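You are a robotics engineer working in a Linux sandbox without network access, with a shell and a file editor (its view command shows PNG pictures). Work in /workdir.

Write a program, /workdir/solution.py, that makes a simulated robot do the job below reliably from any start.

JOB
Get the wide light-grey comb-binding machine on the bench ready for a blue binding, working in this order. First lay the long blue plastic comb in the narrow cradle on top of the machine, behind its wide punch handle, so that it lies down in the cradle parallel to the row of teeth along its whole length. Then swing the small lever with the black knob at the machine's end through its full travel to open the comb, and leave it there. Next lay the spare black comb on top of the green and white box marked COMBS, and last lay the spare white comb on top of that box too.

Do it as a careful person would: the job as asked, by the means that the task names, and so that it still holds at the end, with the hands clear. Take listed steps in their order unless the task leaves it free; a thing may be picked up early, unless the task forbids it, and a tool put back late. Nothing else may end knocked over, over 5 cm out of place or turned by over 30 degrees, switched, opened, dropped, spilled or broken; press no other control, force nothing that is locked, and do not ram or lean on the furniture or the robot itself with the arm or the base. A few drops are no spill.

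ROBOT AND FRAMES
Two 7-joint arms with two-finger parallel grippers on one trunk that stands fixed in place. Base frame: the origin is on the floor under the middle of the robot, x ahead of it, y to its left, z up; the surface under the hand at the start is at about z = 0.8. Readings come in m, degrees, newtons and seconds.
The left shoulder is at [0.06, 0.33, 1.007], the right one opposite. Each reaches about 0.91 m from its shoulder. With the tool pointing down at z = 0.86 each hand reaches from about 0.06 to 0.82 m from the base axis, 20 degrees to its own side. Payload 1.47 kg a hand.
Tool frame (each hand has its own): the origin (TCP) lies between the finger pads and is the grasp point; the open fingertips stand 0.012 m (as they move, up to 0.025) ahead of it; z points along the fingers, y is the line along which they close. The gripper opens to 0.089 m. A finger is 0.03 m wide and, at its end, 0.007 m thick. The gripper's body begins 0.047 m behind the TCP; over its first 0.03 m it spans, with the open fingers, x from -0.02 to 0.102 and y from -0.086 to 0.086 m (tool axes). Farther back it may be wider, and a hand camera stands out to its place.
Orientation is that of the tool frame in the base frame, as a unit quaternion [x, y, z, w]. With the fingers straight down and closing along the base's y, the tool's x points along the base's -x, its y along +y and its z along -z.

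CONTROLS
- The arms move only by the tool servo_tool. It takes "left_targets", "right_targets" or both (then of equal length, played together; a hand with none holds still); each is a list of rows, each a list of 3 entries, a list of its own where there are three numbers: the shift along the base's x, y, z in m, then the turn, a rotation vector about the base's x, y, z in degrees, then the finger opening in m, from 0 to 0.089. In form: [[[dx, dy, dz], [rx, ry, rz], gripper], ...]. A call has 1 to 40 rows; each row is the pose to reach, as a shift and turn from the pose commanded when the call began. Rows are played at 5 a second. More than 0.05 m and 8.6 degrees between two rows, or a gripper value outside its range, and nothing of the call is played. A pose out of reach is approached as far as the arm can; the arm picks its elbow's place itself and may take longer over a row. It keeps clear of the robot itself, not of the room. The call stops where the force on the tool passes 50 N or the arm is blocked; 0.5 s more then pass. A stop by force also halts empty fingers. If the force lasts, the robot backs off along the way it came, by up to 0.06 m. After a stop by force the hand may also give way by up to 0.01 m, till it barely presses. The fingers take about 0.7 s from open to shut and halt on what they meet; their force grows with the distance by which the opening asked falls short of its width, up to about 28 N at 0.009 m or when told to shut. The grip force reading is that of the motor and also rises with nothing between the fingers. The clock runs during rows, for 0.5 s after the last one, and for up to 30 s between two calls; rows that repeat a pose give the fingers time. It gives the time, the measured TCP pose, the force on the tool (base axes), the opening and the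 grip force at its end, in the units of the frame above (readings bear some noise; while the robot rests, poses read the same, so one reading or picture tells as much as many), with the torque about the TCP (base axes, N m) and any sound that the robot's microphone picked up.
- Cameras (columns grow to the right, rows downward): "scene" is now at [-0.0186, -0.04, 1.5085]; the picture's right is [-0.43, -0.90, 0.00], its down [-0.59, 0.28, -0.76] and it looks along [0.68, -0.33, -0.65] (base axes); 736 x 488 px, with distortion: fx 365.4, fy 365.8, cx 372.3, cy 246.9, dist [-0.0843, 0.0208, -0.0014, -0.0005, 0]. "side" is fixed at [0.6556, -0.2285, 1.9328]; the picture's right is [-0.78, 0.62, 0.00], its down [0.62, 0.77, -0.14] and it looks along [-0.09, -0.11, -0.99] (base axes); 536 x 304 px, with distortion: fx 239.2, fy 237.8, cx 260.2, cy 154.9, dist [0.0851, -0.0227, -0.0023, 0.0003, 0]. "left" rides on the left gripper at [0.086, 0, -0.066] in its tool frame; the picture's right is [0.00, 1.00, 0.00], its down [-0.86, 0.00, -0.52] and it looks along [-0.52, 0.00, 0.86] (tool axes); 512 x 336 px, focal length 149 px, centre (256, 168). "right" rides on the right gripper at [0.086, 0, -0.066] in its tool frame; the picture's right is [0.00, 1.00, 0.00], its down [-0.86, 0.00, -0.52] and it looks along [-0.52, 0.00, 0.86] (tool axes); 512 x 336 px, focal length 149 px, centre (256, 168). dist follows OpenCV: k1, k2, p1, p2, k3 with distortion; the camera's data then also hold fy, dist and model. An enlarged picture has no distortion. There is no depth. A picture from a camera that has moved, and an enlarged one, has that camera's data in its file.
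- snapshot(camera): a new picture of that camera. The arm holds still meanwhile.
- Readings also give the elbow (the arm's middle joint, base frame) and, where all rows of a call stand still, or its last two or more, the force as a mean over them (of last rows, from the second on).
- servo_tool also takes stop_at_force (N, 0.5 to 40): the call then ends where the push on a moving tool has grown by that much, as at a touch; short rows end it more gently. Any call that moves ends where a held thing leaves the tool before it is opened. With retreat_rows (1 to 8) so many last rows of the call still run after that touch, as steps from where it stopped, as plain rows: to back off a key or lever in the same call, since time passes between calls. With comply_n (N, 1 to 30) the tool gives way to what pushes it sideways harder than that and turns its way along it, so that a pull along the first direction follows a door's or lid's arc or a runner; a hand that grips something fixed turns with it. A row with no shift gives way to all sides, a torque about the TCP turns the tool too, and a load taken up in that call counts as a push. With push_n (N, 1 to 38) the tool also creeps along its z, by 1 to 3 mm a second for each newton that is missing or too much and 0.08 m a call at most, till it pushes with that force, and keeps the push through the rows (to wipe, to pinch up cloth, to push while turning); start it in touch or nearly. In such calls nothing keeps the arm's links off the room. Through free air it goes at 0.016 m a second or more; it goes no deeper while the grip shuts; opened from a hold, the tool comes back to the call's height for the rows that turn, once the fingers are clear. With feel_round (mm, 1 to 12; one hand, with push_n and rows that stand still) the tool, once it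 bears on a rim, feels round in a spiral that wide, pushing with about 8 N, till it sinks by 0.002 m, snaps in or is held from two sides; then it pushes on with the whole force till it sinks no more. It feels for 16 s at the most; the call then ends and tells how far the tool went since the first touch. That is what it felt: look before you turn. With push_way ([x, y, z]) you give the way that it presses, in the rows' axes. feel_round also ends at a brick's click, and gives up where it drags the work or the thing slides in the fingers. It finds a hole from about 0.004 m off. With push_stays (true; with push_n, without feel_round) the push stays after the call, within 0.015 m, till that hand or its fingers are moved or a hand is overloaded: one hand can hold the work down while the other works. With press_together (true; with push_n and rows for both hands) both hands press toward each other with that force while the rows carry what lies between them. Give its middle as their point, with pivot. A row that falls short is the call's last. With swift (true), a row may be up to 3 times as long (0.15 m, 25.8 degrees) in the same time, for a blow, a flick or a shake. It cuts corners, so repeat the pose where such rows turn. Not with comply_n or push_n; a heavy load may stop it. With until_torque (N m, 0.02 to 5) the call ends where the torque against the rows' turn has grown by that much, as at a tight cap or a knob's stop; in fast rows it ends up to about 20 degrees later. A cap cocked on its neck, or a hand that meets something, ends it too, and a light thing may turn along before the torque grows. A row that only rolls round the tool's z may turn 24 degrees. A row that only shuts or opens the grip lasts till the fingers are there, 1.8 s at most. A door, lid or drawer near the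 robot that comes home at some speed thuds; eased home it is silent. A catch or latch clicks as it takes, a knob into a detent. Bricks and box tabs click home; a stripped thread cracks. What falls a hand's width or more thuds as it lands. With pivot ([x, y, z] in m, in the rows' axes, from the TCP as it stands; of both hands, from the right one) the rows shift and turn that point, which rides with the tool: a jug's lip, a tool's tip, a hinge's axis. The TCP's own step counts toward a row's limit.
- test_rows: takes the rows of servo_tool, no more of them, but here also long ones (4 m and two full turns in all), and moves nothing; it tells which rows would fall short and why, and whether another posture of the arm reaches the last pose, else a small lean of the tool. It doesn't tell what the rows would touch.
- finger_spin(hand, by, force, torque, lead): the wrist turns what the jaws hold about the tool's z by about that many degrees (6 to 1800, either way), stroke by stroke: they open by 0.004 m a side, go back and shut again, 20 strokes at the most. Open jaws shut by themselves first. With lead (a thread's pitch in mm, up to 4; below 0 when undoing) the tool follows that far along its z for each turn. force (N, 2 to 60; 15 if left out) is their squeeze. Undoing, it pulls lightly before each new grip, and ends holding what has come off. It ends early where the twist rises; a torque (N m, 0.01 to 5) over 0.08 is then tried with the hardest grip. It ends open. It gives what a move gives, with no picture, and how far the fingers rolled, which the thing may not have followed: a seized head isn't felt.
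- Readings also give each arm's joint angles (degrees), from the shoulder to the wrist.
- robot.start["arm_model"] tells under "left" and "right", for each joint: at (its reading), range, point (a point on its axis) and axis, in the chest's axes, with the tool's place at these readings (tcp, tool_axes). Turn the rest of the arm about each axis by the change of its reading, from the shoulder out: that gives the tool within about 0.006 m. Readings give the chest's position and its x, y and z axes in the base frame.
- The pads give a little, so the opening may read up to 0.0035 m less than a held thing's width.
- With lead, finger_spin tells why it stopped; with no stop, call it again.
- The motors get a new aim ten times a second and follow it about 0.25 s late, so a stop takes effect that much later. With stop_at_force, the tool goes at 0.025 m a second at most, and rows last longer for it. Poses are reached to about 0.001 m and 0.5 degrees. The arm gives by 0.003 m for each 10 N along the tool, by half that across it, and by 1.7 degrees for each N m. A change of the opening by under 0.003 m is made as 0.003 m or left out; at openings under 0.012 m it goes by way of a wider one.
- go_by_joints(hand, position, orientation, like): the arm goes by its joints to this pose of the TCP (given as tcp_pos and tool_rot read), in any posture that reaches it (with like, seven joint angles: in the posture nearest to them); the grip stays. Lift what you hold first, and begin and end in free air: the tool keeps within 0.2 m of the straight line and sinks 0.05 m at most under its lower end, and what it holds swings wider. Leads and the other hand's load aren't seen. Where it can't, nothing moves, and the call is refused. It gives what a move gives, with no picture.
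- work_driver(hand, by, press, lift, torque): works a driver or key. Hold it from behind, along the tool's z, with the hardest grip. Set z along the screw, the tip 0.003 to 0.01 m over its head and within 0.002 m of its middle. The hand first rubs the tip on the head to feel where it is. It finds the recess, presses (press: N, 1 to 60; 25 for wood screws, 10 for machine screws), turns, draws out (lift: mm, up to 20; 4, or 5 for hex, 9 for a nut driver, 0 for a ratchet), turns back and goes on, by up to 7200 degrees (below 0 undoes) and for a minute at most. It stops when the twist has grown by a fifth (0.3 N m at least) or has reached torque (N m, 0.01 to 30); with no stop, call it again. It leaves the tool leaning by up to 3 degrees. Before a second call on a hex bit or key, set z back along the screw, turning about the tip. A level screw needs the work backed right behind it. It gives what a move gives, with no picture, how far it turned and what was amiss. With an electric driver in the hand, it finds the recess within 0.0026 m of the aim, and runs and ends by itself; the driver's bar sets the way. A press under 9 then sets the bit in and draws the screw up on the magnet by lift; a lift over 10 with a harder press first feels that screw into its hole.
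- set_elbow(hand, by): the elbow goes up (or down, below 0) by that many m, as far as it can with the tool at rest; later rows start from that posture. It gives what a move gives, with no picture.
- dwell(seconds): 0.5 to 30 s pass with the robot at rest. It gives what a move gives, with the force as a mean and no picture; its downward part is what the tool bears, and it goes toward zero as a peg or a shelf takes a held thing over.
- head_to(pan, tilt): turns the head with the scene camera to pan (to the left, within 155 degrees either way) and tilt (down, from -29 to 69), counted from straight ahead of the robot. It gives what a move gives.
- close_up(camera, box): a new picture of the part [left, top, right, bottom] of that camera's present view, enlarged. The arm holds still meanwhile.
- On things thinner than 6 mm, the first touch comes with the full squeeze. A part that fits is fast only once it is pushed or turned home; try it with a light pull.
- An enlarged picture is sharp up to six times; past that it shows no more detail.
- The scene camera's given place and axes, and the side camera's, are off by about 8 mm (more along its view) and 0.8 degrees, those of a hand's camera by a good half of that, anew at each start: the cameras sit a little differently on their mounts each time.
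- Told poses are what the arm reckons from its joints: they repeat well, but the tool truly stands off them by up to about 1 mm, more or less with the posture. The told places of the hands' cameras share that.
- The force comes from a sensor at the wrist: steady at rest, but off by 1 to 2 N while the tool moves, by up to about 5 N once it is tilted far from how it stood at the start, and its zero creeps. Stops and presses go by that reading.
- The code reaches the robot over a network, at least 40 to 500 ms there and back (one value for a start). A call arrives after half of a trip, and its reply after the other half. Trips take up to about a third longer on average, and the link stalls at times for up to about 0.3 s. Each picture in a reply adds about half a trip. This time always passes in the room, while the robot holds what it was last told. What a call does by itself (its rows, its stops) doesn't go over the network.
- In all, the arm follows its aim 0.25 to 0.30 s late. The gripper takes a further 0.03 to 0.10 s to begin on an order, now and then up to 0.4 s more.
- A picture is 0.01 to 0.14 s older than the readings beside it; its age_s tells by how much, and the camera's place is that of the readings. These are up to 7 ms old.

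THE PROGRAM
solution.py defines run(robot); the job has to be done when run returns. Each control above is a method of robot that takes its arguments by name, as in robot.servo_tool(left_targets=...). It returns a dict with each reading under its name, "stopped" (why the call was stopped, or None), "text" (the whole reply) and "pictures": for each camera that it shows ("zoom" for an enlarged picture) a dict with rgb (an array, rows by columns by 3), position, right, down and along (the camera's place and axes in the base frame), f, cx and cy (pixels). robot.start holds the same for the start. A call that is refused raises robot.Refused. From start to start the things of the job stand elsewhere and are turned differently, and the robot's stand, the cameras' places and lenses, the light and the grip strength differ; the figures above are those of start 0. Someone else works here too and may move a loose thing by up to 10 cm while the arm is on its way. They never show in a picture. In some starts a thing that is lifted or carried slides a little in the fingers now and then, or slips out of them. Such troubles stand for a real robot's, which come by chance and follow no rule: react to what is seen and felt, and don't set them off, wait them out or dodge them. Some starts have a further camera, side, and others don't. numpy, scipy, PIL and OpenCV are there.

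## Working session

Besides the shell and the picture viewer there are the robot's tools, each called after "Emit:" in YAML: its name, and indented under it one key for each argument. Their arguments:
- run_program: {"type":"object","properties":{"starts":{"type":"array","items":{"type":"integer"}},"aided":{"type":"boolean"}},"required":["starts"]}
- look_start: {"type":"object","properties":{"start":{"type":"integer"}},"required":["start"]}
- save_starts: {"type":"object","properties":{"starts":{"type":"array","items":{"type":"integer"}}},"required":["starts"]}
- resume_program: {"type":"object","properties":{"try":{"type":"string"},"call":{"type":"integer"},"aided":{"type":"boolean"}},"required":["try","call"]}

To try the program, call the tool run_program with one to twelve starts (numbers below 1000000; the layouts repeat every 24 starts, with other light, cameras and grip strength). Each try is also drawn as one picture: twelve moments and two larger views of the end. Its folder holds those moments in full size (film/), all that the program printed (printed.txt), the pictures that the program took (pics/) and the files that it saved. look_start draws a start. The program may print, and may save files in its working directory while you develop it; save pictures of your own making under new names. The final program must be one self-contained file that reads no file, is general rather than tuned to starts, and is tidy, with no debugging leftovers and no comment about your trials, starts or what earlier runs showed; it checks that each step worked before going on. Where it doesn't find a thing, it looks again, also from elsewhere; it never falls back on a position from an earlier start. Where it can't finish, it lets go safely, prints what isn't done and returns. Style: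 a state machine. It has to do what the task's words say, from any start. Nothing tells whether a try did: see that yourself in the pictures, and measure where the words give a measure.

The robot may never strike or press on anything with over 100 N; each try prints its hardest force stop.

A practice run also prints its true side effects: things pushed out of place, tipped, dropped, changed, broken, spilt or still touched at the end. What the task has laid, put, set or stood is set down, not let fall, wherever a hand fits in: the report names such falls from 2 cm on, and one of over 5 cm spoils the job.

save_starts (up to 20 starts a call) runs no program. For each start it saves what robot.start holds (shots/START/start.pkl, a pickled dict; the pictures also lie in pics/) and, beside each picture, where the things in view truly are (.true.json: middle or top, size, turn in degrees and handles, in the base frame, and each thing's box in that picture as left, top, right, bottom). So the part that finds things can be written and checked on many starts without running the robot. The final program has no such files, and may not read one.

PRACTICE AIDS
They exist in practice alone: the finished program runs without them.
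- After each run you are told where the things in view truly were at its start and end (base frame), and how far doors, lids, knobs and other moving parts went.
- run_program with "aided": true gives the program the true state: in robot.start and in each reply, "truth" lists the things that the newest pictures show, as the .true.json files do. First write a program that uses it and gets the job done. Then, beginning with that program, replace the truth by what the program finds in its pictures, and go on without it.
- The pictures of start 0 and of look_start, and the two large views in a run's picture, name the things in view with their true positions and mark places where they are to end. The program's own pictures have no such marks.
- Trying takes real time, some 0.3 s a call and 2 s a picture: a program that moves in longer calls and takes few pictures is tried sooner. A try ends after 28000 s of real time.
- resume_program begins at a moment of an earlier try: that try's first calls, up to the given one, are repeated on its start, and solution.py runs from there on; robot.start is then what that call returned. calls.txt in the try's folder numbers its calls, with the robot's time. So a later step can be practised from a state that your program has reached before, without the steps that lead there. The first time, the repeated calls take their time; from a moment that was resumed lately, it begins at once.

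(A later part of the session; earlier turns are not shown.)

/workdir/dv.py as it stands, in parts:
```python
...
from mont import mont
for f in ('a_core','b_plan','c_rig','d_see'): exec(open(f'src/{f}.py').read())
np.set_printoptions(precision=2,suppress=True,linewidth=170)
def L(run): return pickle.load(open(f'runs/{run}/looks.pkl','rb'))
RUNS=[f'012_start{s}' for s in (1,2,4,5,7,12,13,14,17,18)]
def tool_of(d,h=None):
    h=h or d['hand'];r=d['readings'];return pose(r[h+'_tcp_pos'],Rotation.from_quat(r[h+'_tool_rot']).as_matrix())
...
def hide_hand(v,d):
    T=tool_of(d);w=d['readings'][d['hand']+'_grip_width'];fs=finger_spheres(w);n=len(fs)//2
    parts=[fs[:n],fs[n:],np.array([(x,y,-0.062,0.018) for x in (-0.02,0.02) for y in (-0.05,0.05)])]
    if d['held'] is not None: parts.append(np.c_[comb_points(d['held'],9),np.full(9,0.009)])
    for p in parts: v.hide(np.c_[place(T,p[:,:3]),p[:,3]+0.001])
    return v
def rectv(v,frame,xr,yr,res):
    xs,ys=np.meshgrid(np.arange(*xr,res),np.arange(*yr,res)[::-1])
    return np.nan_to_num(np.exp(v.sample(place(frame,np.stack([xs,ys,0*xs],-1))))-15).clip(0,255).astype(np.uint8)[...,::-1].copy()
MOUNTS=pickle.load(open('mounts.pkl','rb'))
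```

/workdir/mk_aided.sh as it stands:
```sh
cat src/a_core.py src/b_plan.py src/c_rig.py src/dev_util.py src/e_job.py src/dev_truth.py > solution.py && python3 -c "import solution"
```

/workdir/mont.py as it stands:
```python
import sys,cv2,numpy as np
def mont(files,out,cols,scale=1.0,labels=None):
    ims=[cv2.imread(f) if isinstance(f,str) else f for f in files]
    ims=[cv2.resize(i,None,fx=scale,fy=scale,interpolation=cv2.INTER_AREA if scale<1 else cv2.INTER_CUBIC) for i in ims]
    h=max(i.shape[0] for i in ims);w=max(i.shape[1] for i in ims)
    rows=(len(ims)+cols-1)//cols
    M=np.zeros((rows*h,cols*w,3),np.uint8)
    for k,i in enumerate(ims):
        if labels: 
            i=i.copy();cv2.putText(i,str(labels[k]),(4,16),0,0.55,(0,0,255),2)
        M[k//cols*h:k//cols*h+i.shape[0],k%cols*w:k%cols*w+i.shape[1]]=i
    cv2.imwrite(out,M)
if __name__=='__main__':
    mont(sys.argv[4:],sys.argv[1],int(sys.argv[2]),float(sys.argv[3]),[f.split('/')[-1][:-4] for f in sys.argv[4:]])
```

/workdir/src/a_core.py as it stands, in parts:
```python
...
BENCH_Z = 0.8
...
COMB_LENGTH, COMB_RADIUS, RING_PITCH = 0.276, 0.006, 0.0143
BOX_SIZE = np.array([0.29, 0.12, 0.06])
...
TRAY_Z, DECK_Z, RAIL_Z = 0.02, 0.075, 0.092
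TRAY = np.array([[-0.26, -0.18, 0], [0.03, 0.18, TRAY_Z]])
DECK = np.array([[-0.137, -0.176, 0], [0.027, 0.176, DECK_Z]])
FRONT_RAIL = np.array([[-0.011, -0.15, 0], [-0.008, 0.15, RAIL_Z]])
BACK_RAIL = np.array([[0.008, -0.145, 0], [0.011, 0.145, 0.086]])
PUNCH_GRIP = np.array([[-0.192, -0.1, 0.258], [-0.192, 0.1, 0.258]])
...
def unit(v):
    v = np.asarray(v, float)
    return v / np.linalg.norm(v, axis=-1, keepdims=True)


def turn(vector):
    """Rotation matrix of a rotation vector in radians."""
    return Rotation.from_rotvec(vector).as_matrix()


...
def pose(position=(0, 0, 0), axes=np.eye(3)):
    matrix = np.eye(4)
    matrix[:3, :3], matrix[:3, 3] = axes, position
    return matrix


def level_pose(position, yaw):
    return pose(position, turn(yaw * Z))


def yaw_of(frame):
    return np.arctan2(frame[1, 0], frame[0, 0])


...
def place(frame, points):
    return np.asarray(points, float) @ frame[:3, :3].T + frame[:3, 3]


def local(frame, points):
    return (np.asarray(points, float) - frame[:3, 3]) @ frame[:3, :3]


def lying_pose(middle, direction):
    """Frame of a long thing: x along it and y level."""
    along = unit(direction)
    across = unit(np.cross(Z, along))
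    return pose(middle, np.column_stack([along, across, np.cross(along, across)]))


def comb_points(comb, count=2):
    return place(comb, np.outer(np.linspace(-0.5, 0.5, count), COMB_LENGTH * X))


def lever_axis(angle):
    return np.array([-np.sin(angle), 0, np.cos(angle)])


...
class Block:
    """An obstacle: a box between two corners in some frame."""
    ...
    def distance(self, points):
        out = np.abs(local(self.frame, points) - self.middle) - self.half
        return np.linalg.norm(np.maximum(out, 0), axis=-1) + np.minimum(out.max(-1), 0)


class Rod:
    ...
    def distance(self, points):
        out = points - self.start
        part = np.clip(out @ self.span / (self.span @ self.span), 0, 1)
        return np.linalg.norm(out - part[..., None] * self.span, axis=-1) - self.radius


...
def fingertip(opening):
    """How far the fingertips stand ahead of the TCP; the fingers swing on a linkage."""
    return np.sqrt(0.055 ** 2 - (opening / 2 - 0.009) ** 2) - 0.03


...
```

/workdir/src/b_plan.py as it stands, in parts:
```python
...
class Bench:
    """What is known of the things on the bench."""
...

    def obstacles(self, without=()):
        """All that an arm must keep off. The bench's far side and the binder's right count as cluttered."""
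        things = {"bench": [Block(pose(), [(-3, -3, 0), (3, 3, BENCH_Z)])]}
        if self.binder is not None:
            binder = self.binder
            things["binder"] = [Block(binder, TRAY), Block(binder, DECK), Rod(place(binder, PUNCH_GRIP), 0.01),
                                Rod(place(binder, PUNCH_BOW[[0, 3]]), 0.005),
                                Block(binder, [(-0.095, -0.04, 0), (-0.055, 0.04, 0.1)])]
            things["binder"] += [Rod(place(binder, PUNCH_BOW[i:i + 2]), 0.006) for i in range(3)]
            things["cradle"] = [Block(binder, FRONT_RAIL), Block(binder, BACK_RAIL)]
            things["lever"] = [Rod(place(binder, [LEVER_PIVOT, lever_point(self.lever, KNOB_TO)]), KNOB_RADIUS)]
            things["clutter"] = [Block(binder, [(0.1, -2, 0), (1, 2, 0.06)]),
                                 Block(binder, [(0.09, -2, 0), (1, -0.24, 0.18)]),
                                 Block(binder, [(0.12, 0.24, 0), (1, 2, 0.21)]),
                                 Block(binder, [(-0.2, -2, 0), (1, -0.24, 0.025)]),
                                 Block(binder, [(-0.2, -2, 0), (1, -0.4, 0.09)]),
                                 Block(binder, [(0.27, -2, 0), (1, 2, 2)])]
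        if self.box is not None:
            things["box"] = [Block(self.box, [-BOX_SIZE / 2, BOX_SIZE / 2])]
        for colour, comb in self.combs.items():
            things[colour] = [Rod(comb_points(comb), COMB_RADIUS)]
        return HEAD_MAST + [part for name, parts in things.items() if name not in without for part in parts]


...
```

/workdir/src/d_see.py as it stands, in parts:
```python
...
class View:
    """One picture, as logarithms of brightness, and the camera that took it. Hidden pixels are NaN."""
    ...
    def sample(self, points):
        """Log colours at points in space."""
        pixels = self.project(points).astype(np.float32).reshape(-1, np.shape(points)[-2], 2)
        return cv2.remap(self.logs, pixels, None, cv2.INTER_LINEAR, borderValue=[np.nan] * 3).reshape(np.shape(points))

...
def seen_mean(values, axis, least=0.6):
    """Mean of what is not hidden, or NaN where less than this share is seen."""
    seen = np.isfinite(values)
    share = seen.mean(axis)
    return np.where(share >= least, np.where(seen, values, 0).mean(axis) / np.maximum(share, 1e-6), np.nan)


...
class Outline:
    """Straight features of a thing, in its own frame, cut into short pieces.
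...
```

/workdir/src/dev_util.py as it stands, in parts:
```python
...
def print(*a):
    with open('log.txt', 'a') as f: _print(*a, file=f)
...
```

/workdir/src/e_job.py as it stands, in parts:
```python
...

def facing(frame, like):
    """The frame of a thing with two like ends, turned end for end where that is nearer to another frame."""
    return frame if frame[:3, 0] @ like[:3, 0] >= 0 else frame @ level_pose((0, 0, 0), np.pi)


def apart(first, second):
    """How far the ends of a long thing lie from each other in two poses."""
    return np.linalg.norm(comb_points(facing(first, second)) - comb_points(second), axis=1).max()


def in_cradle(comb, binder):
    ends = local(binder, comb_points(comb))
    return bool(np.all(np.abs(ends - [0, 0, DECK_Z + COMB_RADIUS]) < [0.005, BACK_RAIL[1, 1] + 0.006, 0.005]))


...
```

View /workdir/v/a.png

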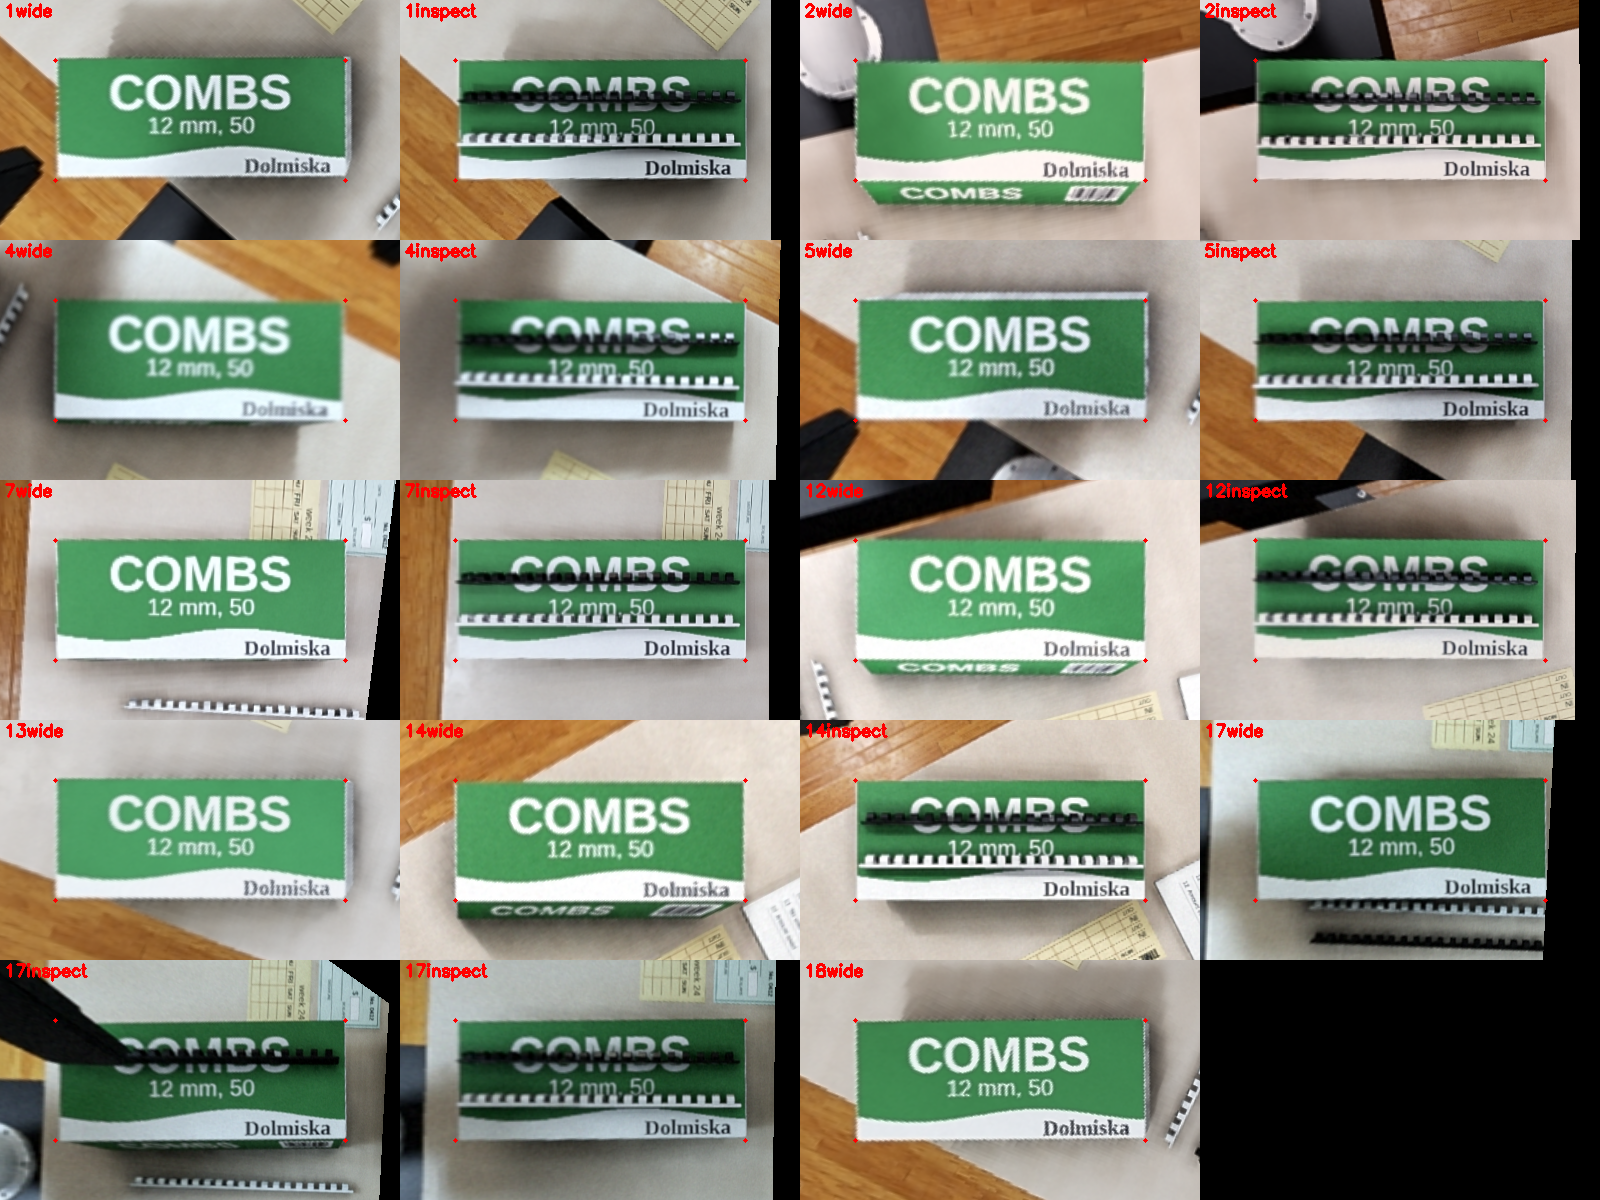

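```bash
cd /workdir && python3 - <<'E'
from dv import *
ims=[];lab=[]
for run in RUNS:
    D=L(run)['log'];row={}
    for d in D:
        for c in ('black','white'):
            if d['tag']=='wide' or d['step']==c and d['tag'] in('hover','lifted'):
                v=hide_hand(View(d['pics'][-1],MOUNTS[run,d['hand']]),dict(d,held=None));T=d['true'][c]
                if (T[:3,3]-v.camera[:3,3])@T[:3,0]<0: T=T@level_pose((0,0,0),np.pi)
                row[c,d['tag']]=rectv(v,T,(-0.185,0.185),(-0.025,0.025),0.0007)
    for k in [(c,t) for c in('black','white') for t in('wide','hover','lifted')]:
        ims.append(row.get(k,np.zeros((5,5,3),np.uint8)));lab.append(run[9:])
mont(ims,'v/a.png',3,1,lab)
E
```

```text
(no output)
```

View /workdir/v/a.png

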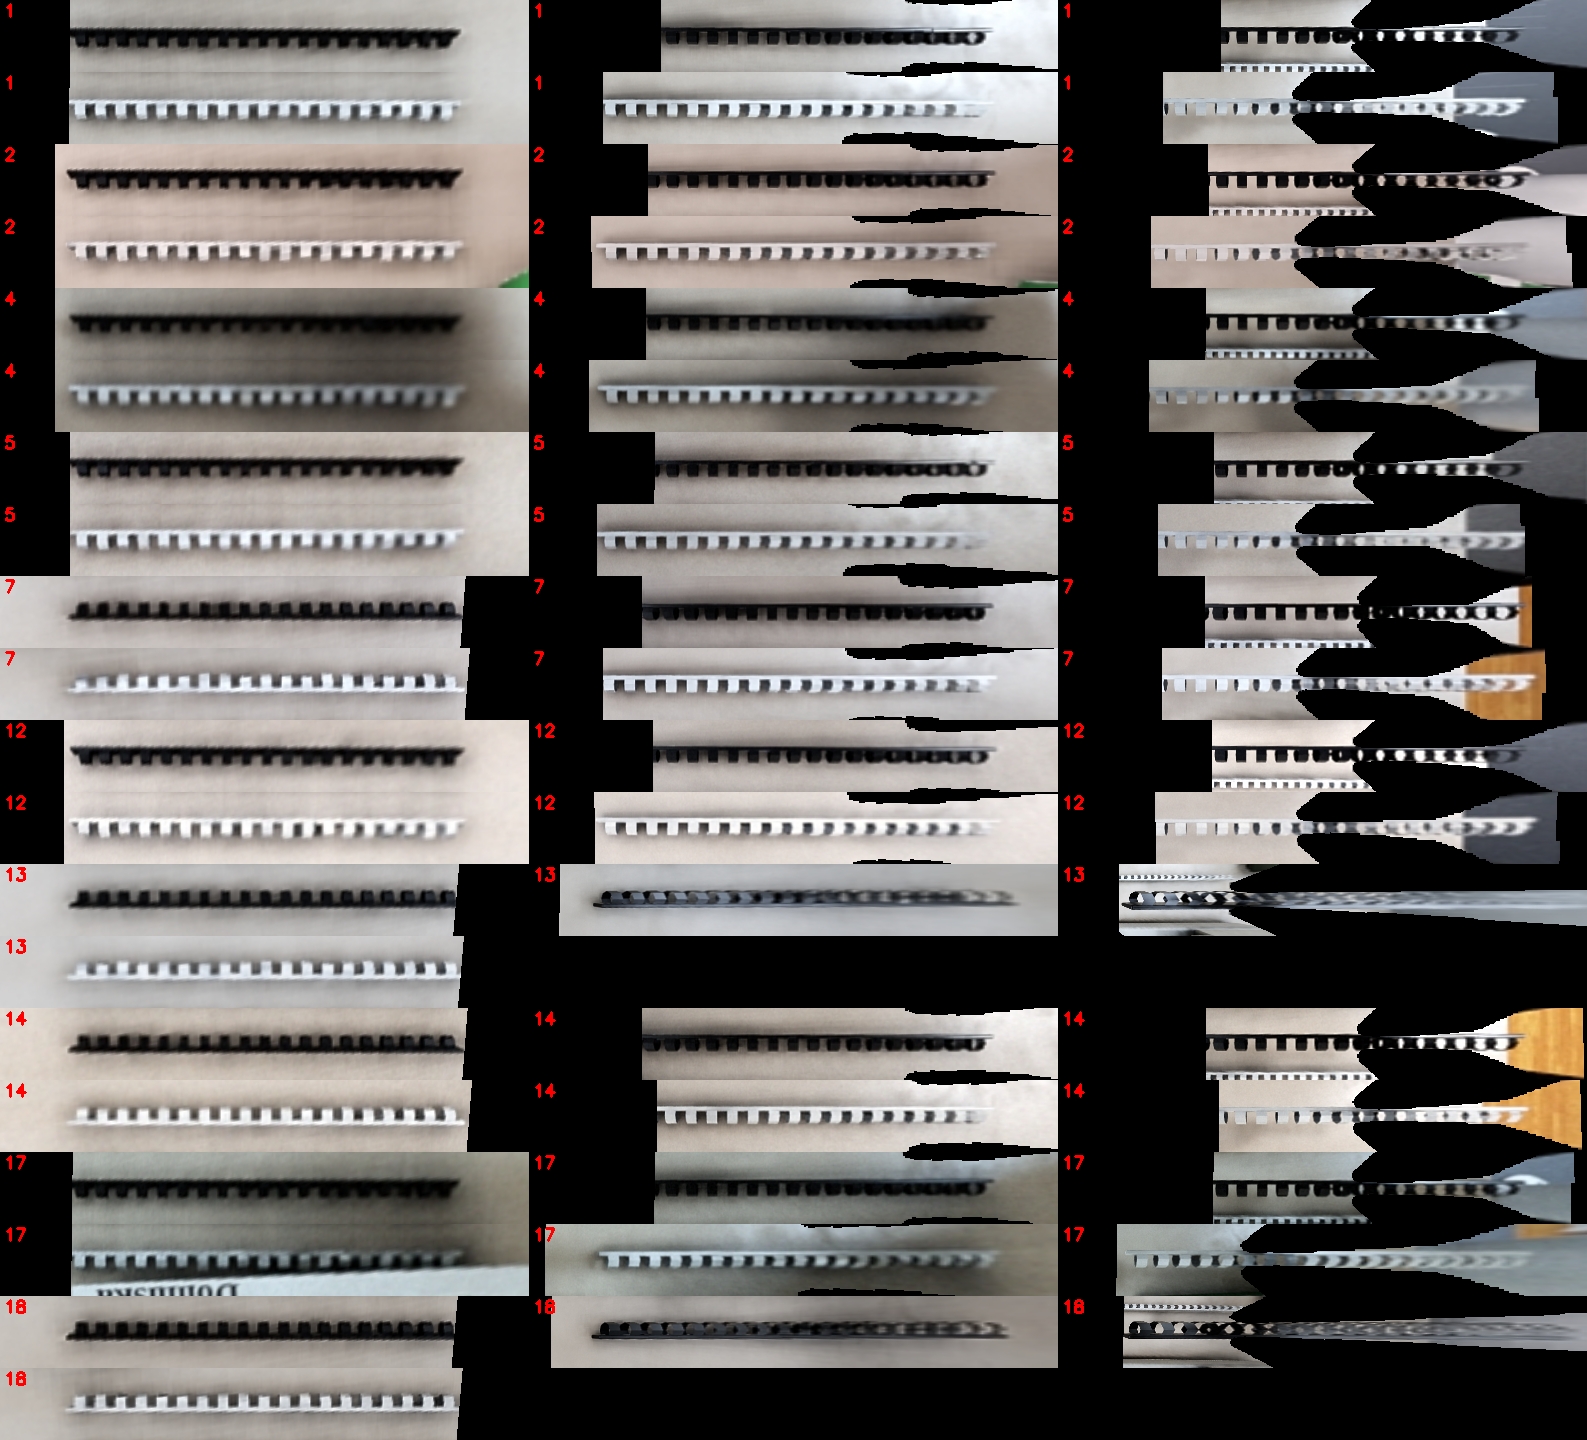

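```bash
cd /workdir && cat > src/d_find.py <<'E'


# ---------------------------------------------------------------- finding things

def finger_outline(opening):
    tip, features = fingertip(opening), []
    for side in (1, -1):
        face = opening / 2 + 0.00025
        edges = [((0.016, face + 0.003, tip - 0.0008), (0.016, face + 0.006, tip - 0.0008)),
                 ((0.016, face + 0.0066, tip - 0.002), (0.016, face + 0.0066, tip - 0.009)),
                 ((0.011, face, tip + 0.0005), (-0.011, face, tip + 0.0005)),
                 ((-0.0145, face, tip - 0.006), (-0.0145, face, tip - 0.033))]
        features += [(DARK_INSIDE, *np.multiply([*edge, (0, face + 0.004, tip - 0.02)], [1, side, 1])) for edge in edges]
    return Outline(features, 0.006)


def crosswise(kind, depth, height, half_length, radius=0.0):
    return kind, (depth, -half_length, height), (depth, half_length, height), radius


BINDER_OUTLINE = Outline([
    crosswise(STEP, 0.03, 0.071, 0.165), crosswise(STEP, -0.1395, 0.071, 0.165), crosswise(STEP, -0.261, 0.0175, 0.17),
    crosswise(BRIGHT_BAR, 0.0101, 0.088, 0.14, 0.0015), crosswise(BRIGHT_BAR, -0.0101, 0.093, 0.14, 0.0015),
    crosswise(BRIGHT_BAR, -0.075, 0.092, 0.15, 0.004), (DARK_BAR, *PUNCH_GRIP, 0.009),
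    *[(STEP, (-0.13, side, 0.071), (0.02, side, 0.071), 0) for side in (0.1795, -0.1795)],
    *[(STEP, (-0.25, side, 0.0175), (-0.16, side, 0.0175), 0) for side in (0.18, -0.18)]], 0.04)
BOX_CORNERS = BOX_SIZE / 2 * [(1, 1, 1), (-1, 1, 1), (-1, -1, 1), (1, -1, 1), (1, 1, 1)]
BOX_OUTLINE = Outline([(STEP, a, b, 0) for a, b in zip(BOX_CORNERS, BOX_CORNERS[1:])], 0.03)


def box_filter(image, rows, columns):
    """Local means, NaN wherever the window holds a hidden pixel."""
    return cv2.sepFilter2D(image, -1, np.full(columns, 1 / columns), np.full(rows, 1 / rows))


def over_flanks(strips, distance):
    """By how much each row exceeds the higher of the rows this far off on its two sides."""
    return strips - np.fmax(np.roll(strips, distance, -2), np.roll(strips, -distance, -2))


def scan(view, shade, middle, radius, step, yaws, rate, count):
    """The likeliest frames of a pattern in the level plane through a point.

    shade turns log colours into one value; rate scores an image of these that has the pattern's x to its right.
    """
    half = int(radius / step)
    ticks = np.arange(-half, half + 1) * step
    grid = np.stack(np.broadcast_arrays(ticks, ticks[:, None], 0), -1)
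    image, peaks = shade(view.sample(middle + grid)).astype(np.float32), []
    for yaw in yaws:
        rotation = cv2.getRotationMatrix2D((half, half), np.degrees(yaw), 1)
        scores = rate(cv2.warpAffine(image, rotation, image.shape, borderValue=np.nan)).astype(np.float32)
        tops = np.argwhere((scores > 0) & (scores == cv2.dilate(scores, np.ones((9, 25)))))
        peaks += [(scores[row, column], level_pose(middle + turn(yaw * Z) @ grid[row, column], yaw))
                  for row, column in tops[np.argsort(-scores[tuple(tops.T)])[:count]]]
    frames = []
    for _, frame in sorted(peaks, key=lambda peak: -peak[0]):
        if len(frames) < count and all(apart(frame, other) > 0.03 for other in frames):
            frames.append(frame)
    return frames


def binder_guesses(view):
    """Fits of the binder, in a view from afar, at the dark bars that may be its punch handle's grip."""
    def rate(image):
        ridge = np.nan_to_num(np.clip(over_flanks(box_filter(image, 3, 3), 4), 0, 0.7), nan=0.2)
        return 2 * box_filter(ridge, 1, 41) * 41 / 61 - box_filter(ridge, 1, 61) - 0.2

    grip = PUNCH_GRIP.mean(0)
    bars = scan(view, lambda logs: -logs.mean(-1), (BENCH_Z + grip[2]) * Z, 1.15, 0.005, np.radians(range(0, 180, 4)), rate, 6)
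    frames = [bar @ level_pose((0, 0, 0), side * np.pi / 2) @ pose(-grip) for bar in bars for side in (1, -1)]
    return [BINDER_OUTLINE.fit(view, frame, (0.03, 0.015, 0.008), [0.02, 0.02, 0.008, 0.01, 0.01, 0.05], frame @ pose(grip))
            for frame in frames]


def upright(frame, height):
    """A frame set level at this height."""
    return level_pose((*frame[:2, 3], height), yaw_of(frame))


def fit_binder(view, binder, reaches, freedom):
    fit = BINDER_OUTLINE.fit(view, binder, reaches, freedom, binder @ pose(DECK_Z * Z))
    return fit._replace(frame=upright(fit.frame @ pose(DECK_Z * Z), BENCH_Z))


def greenness(logs):
    return np.clip((logs[..., 1] - np.maximum(logs[..., 0], logs[..., 2]) - 0.1) / 0.25, 0, 1)


def find_box(view, middle, radius):
    """The box, by the green field on its top, which has a white band along one side; or None."""
    step = 0.004
    x, y = np.meshgrid(np.arange(-41, 42) * step, np.arange(-20, 21) * step)
    beyond = np.max([np.abs(x) - BOX_SIZE[0] / 2, y - BOX_SIZE[1] / 2, -0.036 - y], 0)
    field, rim = (beyond < 0) & ((beyond > -0.016) | (np.abs(x) > 0.095)), (beyond > 0) & (beyond < 0.018)
    pattern = (field / field.sum() - rim / rim.sum()).astype(np.float32)

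    def rate(image):
        return cv2.filter2D(np.nan_to_num(image - 0.5), -1, pattern, borderType=cv2.BORDER_CONSTANT)

    top = np.array([*middle[:2], BENCH_Z + BOX_SIZE[2]])
    for frame in scan(view, greenness, top, radius + 0.17, step, np.radians(range(0, 360, 3)), rate, 2):
        fit = BOX_OUTLINE.fit(view, frame @ pose(-BOX_SIZE[2] / 2 * Z), (0.01, 0.005), [0.005, 0.005, 0.001, 0, 0, 0.03])
        box = upright(fit.frame, BENCH_Z + BOX_SIZE[2] / 2)
        green = greenness(view.sample(place(box, np.stack(np.broadcast_arrays(x, y, BOX_SIZE[2] / 2), -1))))
        DBG.append((fit.support, fit.seen, seen_mean(green[field], 0, 0.3), seen_mean(green[rim], 0, 0.3)))
        if fit.support > 0.6 and seen_mean(green[field], 0, 0.3) - seen_mean(green[rim], 0, 0.3) > 0.55:
            return box
    return None


# For each comb: the mix of log colours in which its rings stand out, the least by which it stands out
# from its two sides in that mix, and how much its rings count beside that.
Shade = collections.namedtuple("Shade", "mix least rings")
SHADES = {"blue": Shade((-1, 0, 1), 0.3, 0.35), "black": Shade((0, 0, -1), 0.25, 0.5), "white": Shade((1, 0, 0), -0.7, 1)}
RING_STEPS = 6
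COMB_STEP = RING_PITCH / RING_STEPS
COMB_STEPS = 2 * round(COMB_LENGTH / COMB_STEP / 2) + 1
RING_WAVE = np.exp(2j * np.pi * (np.arange(COMB_STEPS) - COMB_STEPS // 2) / RING_STEPS)
LYING_HEIGHTS = BENCH_Z + COMB_RADIUS + np.array([0, 0.01, TRAY_Z, 0.033, 0.046, BOX_SIZE[2], 0.068, DECK_Z, 0.084, RAIL_Z])


def comb_gate(strips, shade):
    """How far each place in rows of strips has the comb's colour, from 0 to 1."""
    return np.clip((over_flanks(box_filter(strips, 1, RING_STEPS), 5) - shade.least) / 0.25, 0, 1)


def comb_likeness(image, shade):
    """How much each pixel looks like a part of a comb that runs along the rows, from 0 to 1."""
    strips = box_filter(image, 3, 1)
    wave = RING_WAVE[:2 * RING_STEPS] / RING_STEPS
    swing = np.hypot(*(cv2.filter2D(strips, -1, part[None]) for part in (wave.real, wave.imag)))
    swing -= np.fmin(np.roll(swing, 5, 0), np.roll(swing, -5, 0))
    return comb_gate(strips, shade) * (1 - shade.rings + shade.rings * np.clip(swing, 0, None) / (np.abs(swing) + 0.05))


def comb_strip(view, comb, shade, length, width):
    """The comb's surroundings in its shade, as the camera faces them: rows across it, columns along it."""
    side = unit(np.cross(comb[:3, 3] - view.camera[:3, 3], comb[:3, 0]))
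    along, across = (np.arange(-count, count + 1) * COMB_STEP for count in (length, width))
    points = comb[:3, 3] + along[:, None] * comb[:3, 0] + across[:, None, None] * side
    return (view.sample(points) @ shade.mix).astype(np.float32), points


def align_comb(view, comb, shade):
    """Shifts and turns a level comb's axis onto the middle of what looks like a comb beside it."""
    for _ in range(2):
        image, points = comb_strip(view, comb, shade, COMB_STEPS // 2, 12)
        likeness, columns = np.nan_to_num(comb_likeness(image, shade)), np.arange(COMB_STEPS)
        ends = np.array(list(itertools.product(np.arange(8, 16.1, 0.25), repeat=2)))
        rows = np.linspace(ends[:, 0], ends[:, 1], COMB_STEPS, axis=1)
        smooth = ndimage.gaussian_filter1d(likeness, 1.0, axis=0)
        scores = ndimage.map_coordinates(smooth, [rows, np.broadcast_to(columns, rows.shape)], order=2).mean(1)
        first, last = ends[np.argmax(scores - 1e-4 * np.sum((ends - 12) ** 2, 1))] - 12
        side = points[13, 0] - points[12, 0]
        seen = on_plane(view, np.array([points[12, 0] + first * side, points[12, -1] + last * side]), comb[2, 3])
        comb = lying_pose(seen.mean(0), seen[1] - seen[0])
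    return comb


def on_plane(view, points, heights):
    """Where the camera's rays through points reach these heights."""
    rays = points - view.camera[:3, 3]
    return view.camera[:3, 3] + rays * ((heights - view.camera[2, 3]) / rays[:, 2])[:, None]


def slide_comb(view, comb, shade, reach):
    """For shifts of a comb along its axis: (shifts, how well it fits, how much of it shows, how clear its rings are)."""
    margin = round(reach / COMB_STEP)
    image, points = comb_strip(view, comb, shade, COMB_STEPS // 2 + margin, 6)
    strips = box_filter(image, 3, 1)
    gate = comb_gate(strips, shade)[6]
    ripple = np.tanh((strips - box_filter(strips, 1, RING_STEPS + 1))[6] / 0.06) * gate / 0.6
    facing_share = np.sqrt(1 - (unit(points[6] - view.camera[:3, 3]) @ comb[:3, 0]) ** 2)
    weights = np.where(np.isfinite(ripple), facing_share, 0)
    shown, coloured, rings = (np.correlate(weights * np.nan_to_num(values), pattern, "valid") / COMB_STEPS for values, pattern
                              in ((1, np.ones(COMB_STEPS)), (gate, np.ones(COMB_STEPS)), (ripple, RING_WAVE)))
    phase = np.angle(rings)
    rings = np.abs(rings) * (0.8 + 0.2 * np.cos(phase))
    fits = (1 - shade.rings) * coloured + shade.rings * rings - 0.4 * shown
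    return np.arange(-margin, margin + 1) * COMB_STEP, fits, shown, rings


def find_comb(view, colour, middle, radius, bench):
    """The comb of this colour within about a radius of a point, or None."""
    shade = SHADES[colour]

    def rate(image):
        return box_filter(np.nan_to_num(comb_likeness(image, shade) - 0.3), 1, COMB_STEPS)

    found = []
    for line in scan(view, lambda logs: logs @ shade.mix, middle, radius + 0.16, COMB_STEP, np.radians(range(0, 180, 2)), rate, 3):
        ends = comb_points(align_comb(view, line, shade))
        for heights in itertools.product(LYING_HEIGHTS, repeat=2):
            first, last = on_plane(view, ends, np.array(heights))
            comb = lying_pose((first + last) / 2, last - first)
            shifts, fits, shown, rings = slide_comb(view, comb, shade, 0.07)
            best = np.argmax(fits - 0.02 * np.abs(shifts))
            comb = comb @ pose(shifts[best] * X)
            found.append((fits[best] - bench.oddness(comb), fits[best], shown[best], rings[best], comb))
    if not found:
        return None
    _, fit, shown, rings, comb = max(found, key=lambda entry: entry[0])
    DBG.append((fit, shown, rings / max(shown, 0.01)))
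    return comb if fit > 0.1 and rings > 0.25 * shown else None


DBG = []
E
python3 - <<'E'
p=open('src/e_job.py').read()
a=p.index('def facing'); b=p.index('def in_cradle')
blk=p[a:b]; open('src/e_job.py','w').write(p[:a]+p[b:])
q=open('src/a_core.py').read()
q=q.replace('def lever_axis',blk+'def lever_axis')
q=q.replace("DECK = np.array([[-0.137, -0.176, 0], [0.027, 0.176, DECK_Z]])","DECK = np.array([[-0.14, -0.18, 0], [0.03, 0.18, DECK_Z]])")
q=q.replace("[[-0.011, -0.15, 0], [-0.008","[[-0.012, -0.15, 0], [-0.008").replace("[0.011, 0.145, 0.086]","[0.012, 0.145, 0.087]")
open('src/a_core.py','w').write(q)
q=open('src/b_plan.py').read()
q=q.replace('''    def obstacles(self, without=()):''','''    def oddness(self, comb):
        """How unlikely it is that a comb rests like this: 0 if it lies flat on the bench, binder or box."""
        tops = [Block(pose(), [(-3, -3, 0), (3, 3, BENCH_Z)]), Block(self.binder, TRAY), Block(self.binder, DECK)]
        if self.box is not None:
            tops.append(Block(self.box, [-BOX_SIZE / 2, BOX_SIZE / 2]))
        gaps = np.min([top.distance(comb_points(comb, 21)) for top in tops], 0) - COMB_RADIUS
        if gaps.min() < -0.012:
            return 0.2
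        return 0 if np.sum(np.abs(gaps) < 0.001) > 10 else 0.06

    def obstacles(self, without=()):''')
open('src/b_plan.py','w').write(q)
p=open('dv.py').read().replace("'d_see')","'d_see','d_find')");open('dv.py','w').write(p)
E
cat >> dv.py <<'E'
def mount_of(d):
    v=View(d['fing']);T=tool_of(d)
    f=finger_outline(d['readings'][d['hand']+'_grip_width']).fit(v,T,[0.01,0.006,0.003,0.0015,0.001],np.array([.004]*6),v.camera)
    return np.linalg.inv(v.camera)@T@np.linalg.inv(f.frame)@v.camera
def looks(runs=RUNS):
    for run in runs:
        M={}
        for i,d in enumerate(L(run)['log']):
            h=d['hand']
            if h not in M and d.get('fing') is not None: M[h]=mount_of(d)
            if h in M:
                b=Bench();b.binder=d['true']['binder'];b.box=d['true'].get('box')
                yield run,i,d,hide_hand(View(d['pics'][-1],M[h]),d),b
def perr(f,t):
    f=facing(f,t);e=local(t,f[:3,3])*1000
    return np.r_[e,np.degrees(np.arcsin(f[:3,0]@t[:3,1])),np.degrees(np.arcsin(f[2,0]))]
E
cat > t_bind.py <<'E'
from dv import *
rng=np.random.default_rng(0)
for run,i,d,v,b in looks():
    B=b.binder
    if d['tag']=='binder':
        g=B@level_pose([*rng.normal(0,0.012,2),0],rng.normal(0,0.03))
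        f=fit_binder(v,g,(0.03,0.015,0.008,0.004,0.003),[0.02,0.02,0.001,0.003,0.003,0.05]);print(run,i,'over',perr(f.frame,B),round(f.support,2),round(f.seen,2))
    if d['tag'] in('target',) and d['step']=='blue':
        g=B@level_pose([*rng.normal(0,0.0015,2),0],rng.normal(0,0.003))
        f=fit_binder(v,g,(0.005,0.003,0.002),[0.002,0.001,0.0007,0.002,0.002,0.003]);print(run,i,'   hover',perr(f.frame,B),round(f.support,2),round(f.seen,2))
E
python3 t_bind.py
```

```text
012_start1 0 over [-1.9   0.43  0.    0.39  0.  ] 0.92 0.92
012_start1 6    hover [-0.8  -0.79  0.    0.02  0.  ] 0.74 0.39
012_start1 21 over [-1.62  0.21  0.    0.39  0.  ] 0.9 0.92
012_start2 0 over [-1.57  0.71  0.   -0.13  0.  ] 0.93 0.92
012_start2 4    hover [-0.52 -0.08  0.   -0.22  0.  ] 0.87 0.44
012_start2 19 over [-1.14  0.46  0.   -0.13  0.  ] 0.91 0.92
012_start4 0 over [0.25 2.08 0.   0.19 0.  ] 0.87 0.92
012_start4 4    hover [-0.29 -0.61  0.    0.06  0.  ] 0.73 0.44
012_start4 19 over [0.55 1.42 0.   0.2  0.  ] 0.9 0.92
012_start5 0 over [0.61 1.18 0.   0.05 0.  ] 0.94 0.92
012_start5 4    hover [-0.16 -0.24  0.    0.07  0.  ] 0.81 0.42
012_start5 22 over [ 2.15 -1.09  0.    0.32  0.  ] 0.9 0.92
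012_start7 0 over [ 2.13 -0.9   0.   -0.09  0.  ] 0.94 0.92
012_start7 4    hover [-0.54 -1.84  0.    0.19  0.  ] 0.85 0.42
012_start7 19 over [ 2.24 -1.58  0.   -0.1   0.  ] 0.92 0.92
012_start12 0 over [-0.6  -1.36  0.   -0.12  0.  ] 0.93 0.92
012_start12 4    hover [0.99 1.86 0.   0.05 0.  ] 0.8 0.41
012_start12 19 over [-0.61 -2.04  0.   -0.18  0.  ] 0.91 0.92
012_start13 0 over [2.45 0.62 0.   0.38 0.  ] 0.95 0.92
012_start13 4    hover [ 0.95 -1.71  0.   -0.    0.  ] 0.83 0.41
012_start14 0 over [-1.03 -2.52  0.   -0.03  0.  ] 0.93 0.92
012_start14 4    hover [-0.71  0.62  0.   -0.01  0.  ] 0.7 0.39
012_start14 19 over [-0.54 -2.84  0.   -0.04  0.  ] 0.91 0.92
012_start17 0 over [-19.08  -1.75   0.     0.66   0.  ] 0.46 0.92
012_start17 4    hover [ 0.32 -0.78  0.    0.38  0.  ] 0.8 0.42
012_start17 21 over [ 2.06 -1.46  0.    0.65  0.  ] 0.9 0.92
012_start18 0 over [-0.72  1.15  0.    0.32  0.  ] 0.95 0.92
012_start18 6    hover [-0.59 -0.72  0.   -0.08  0.  ] 0.82 0.41
```

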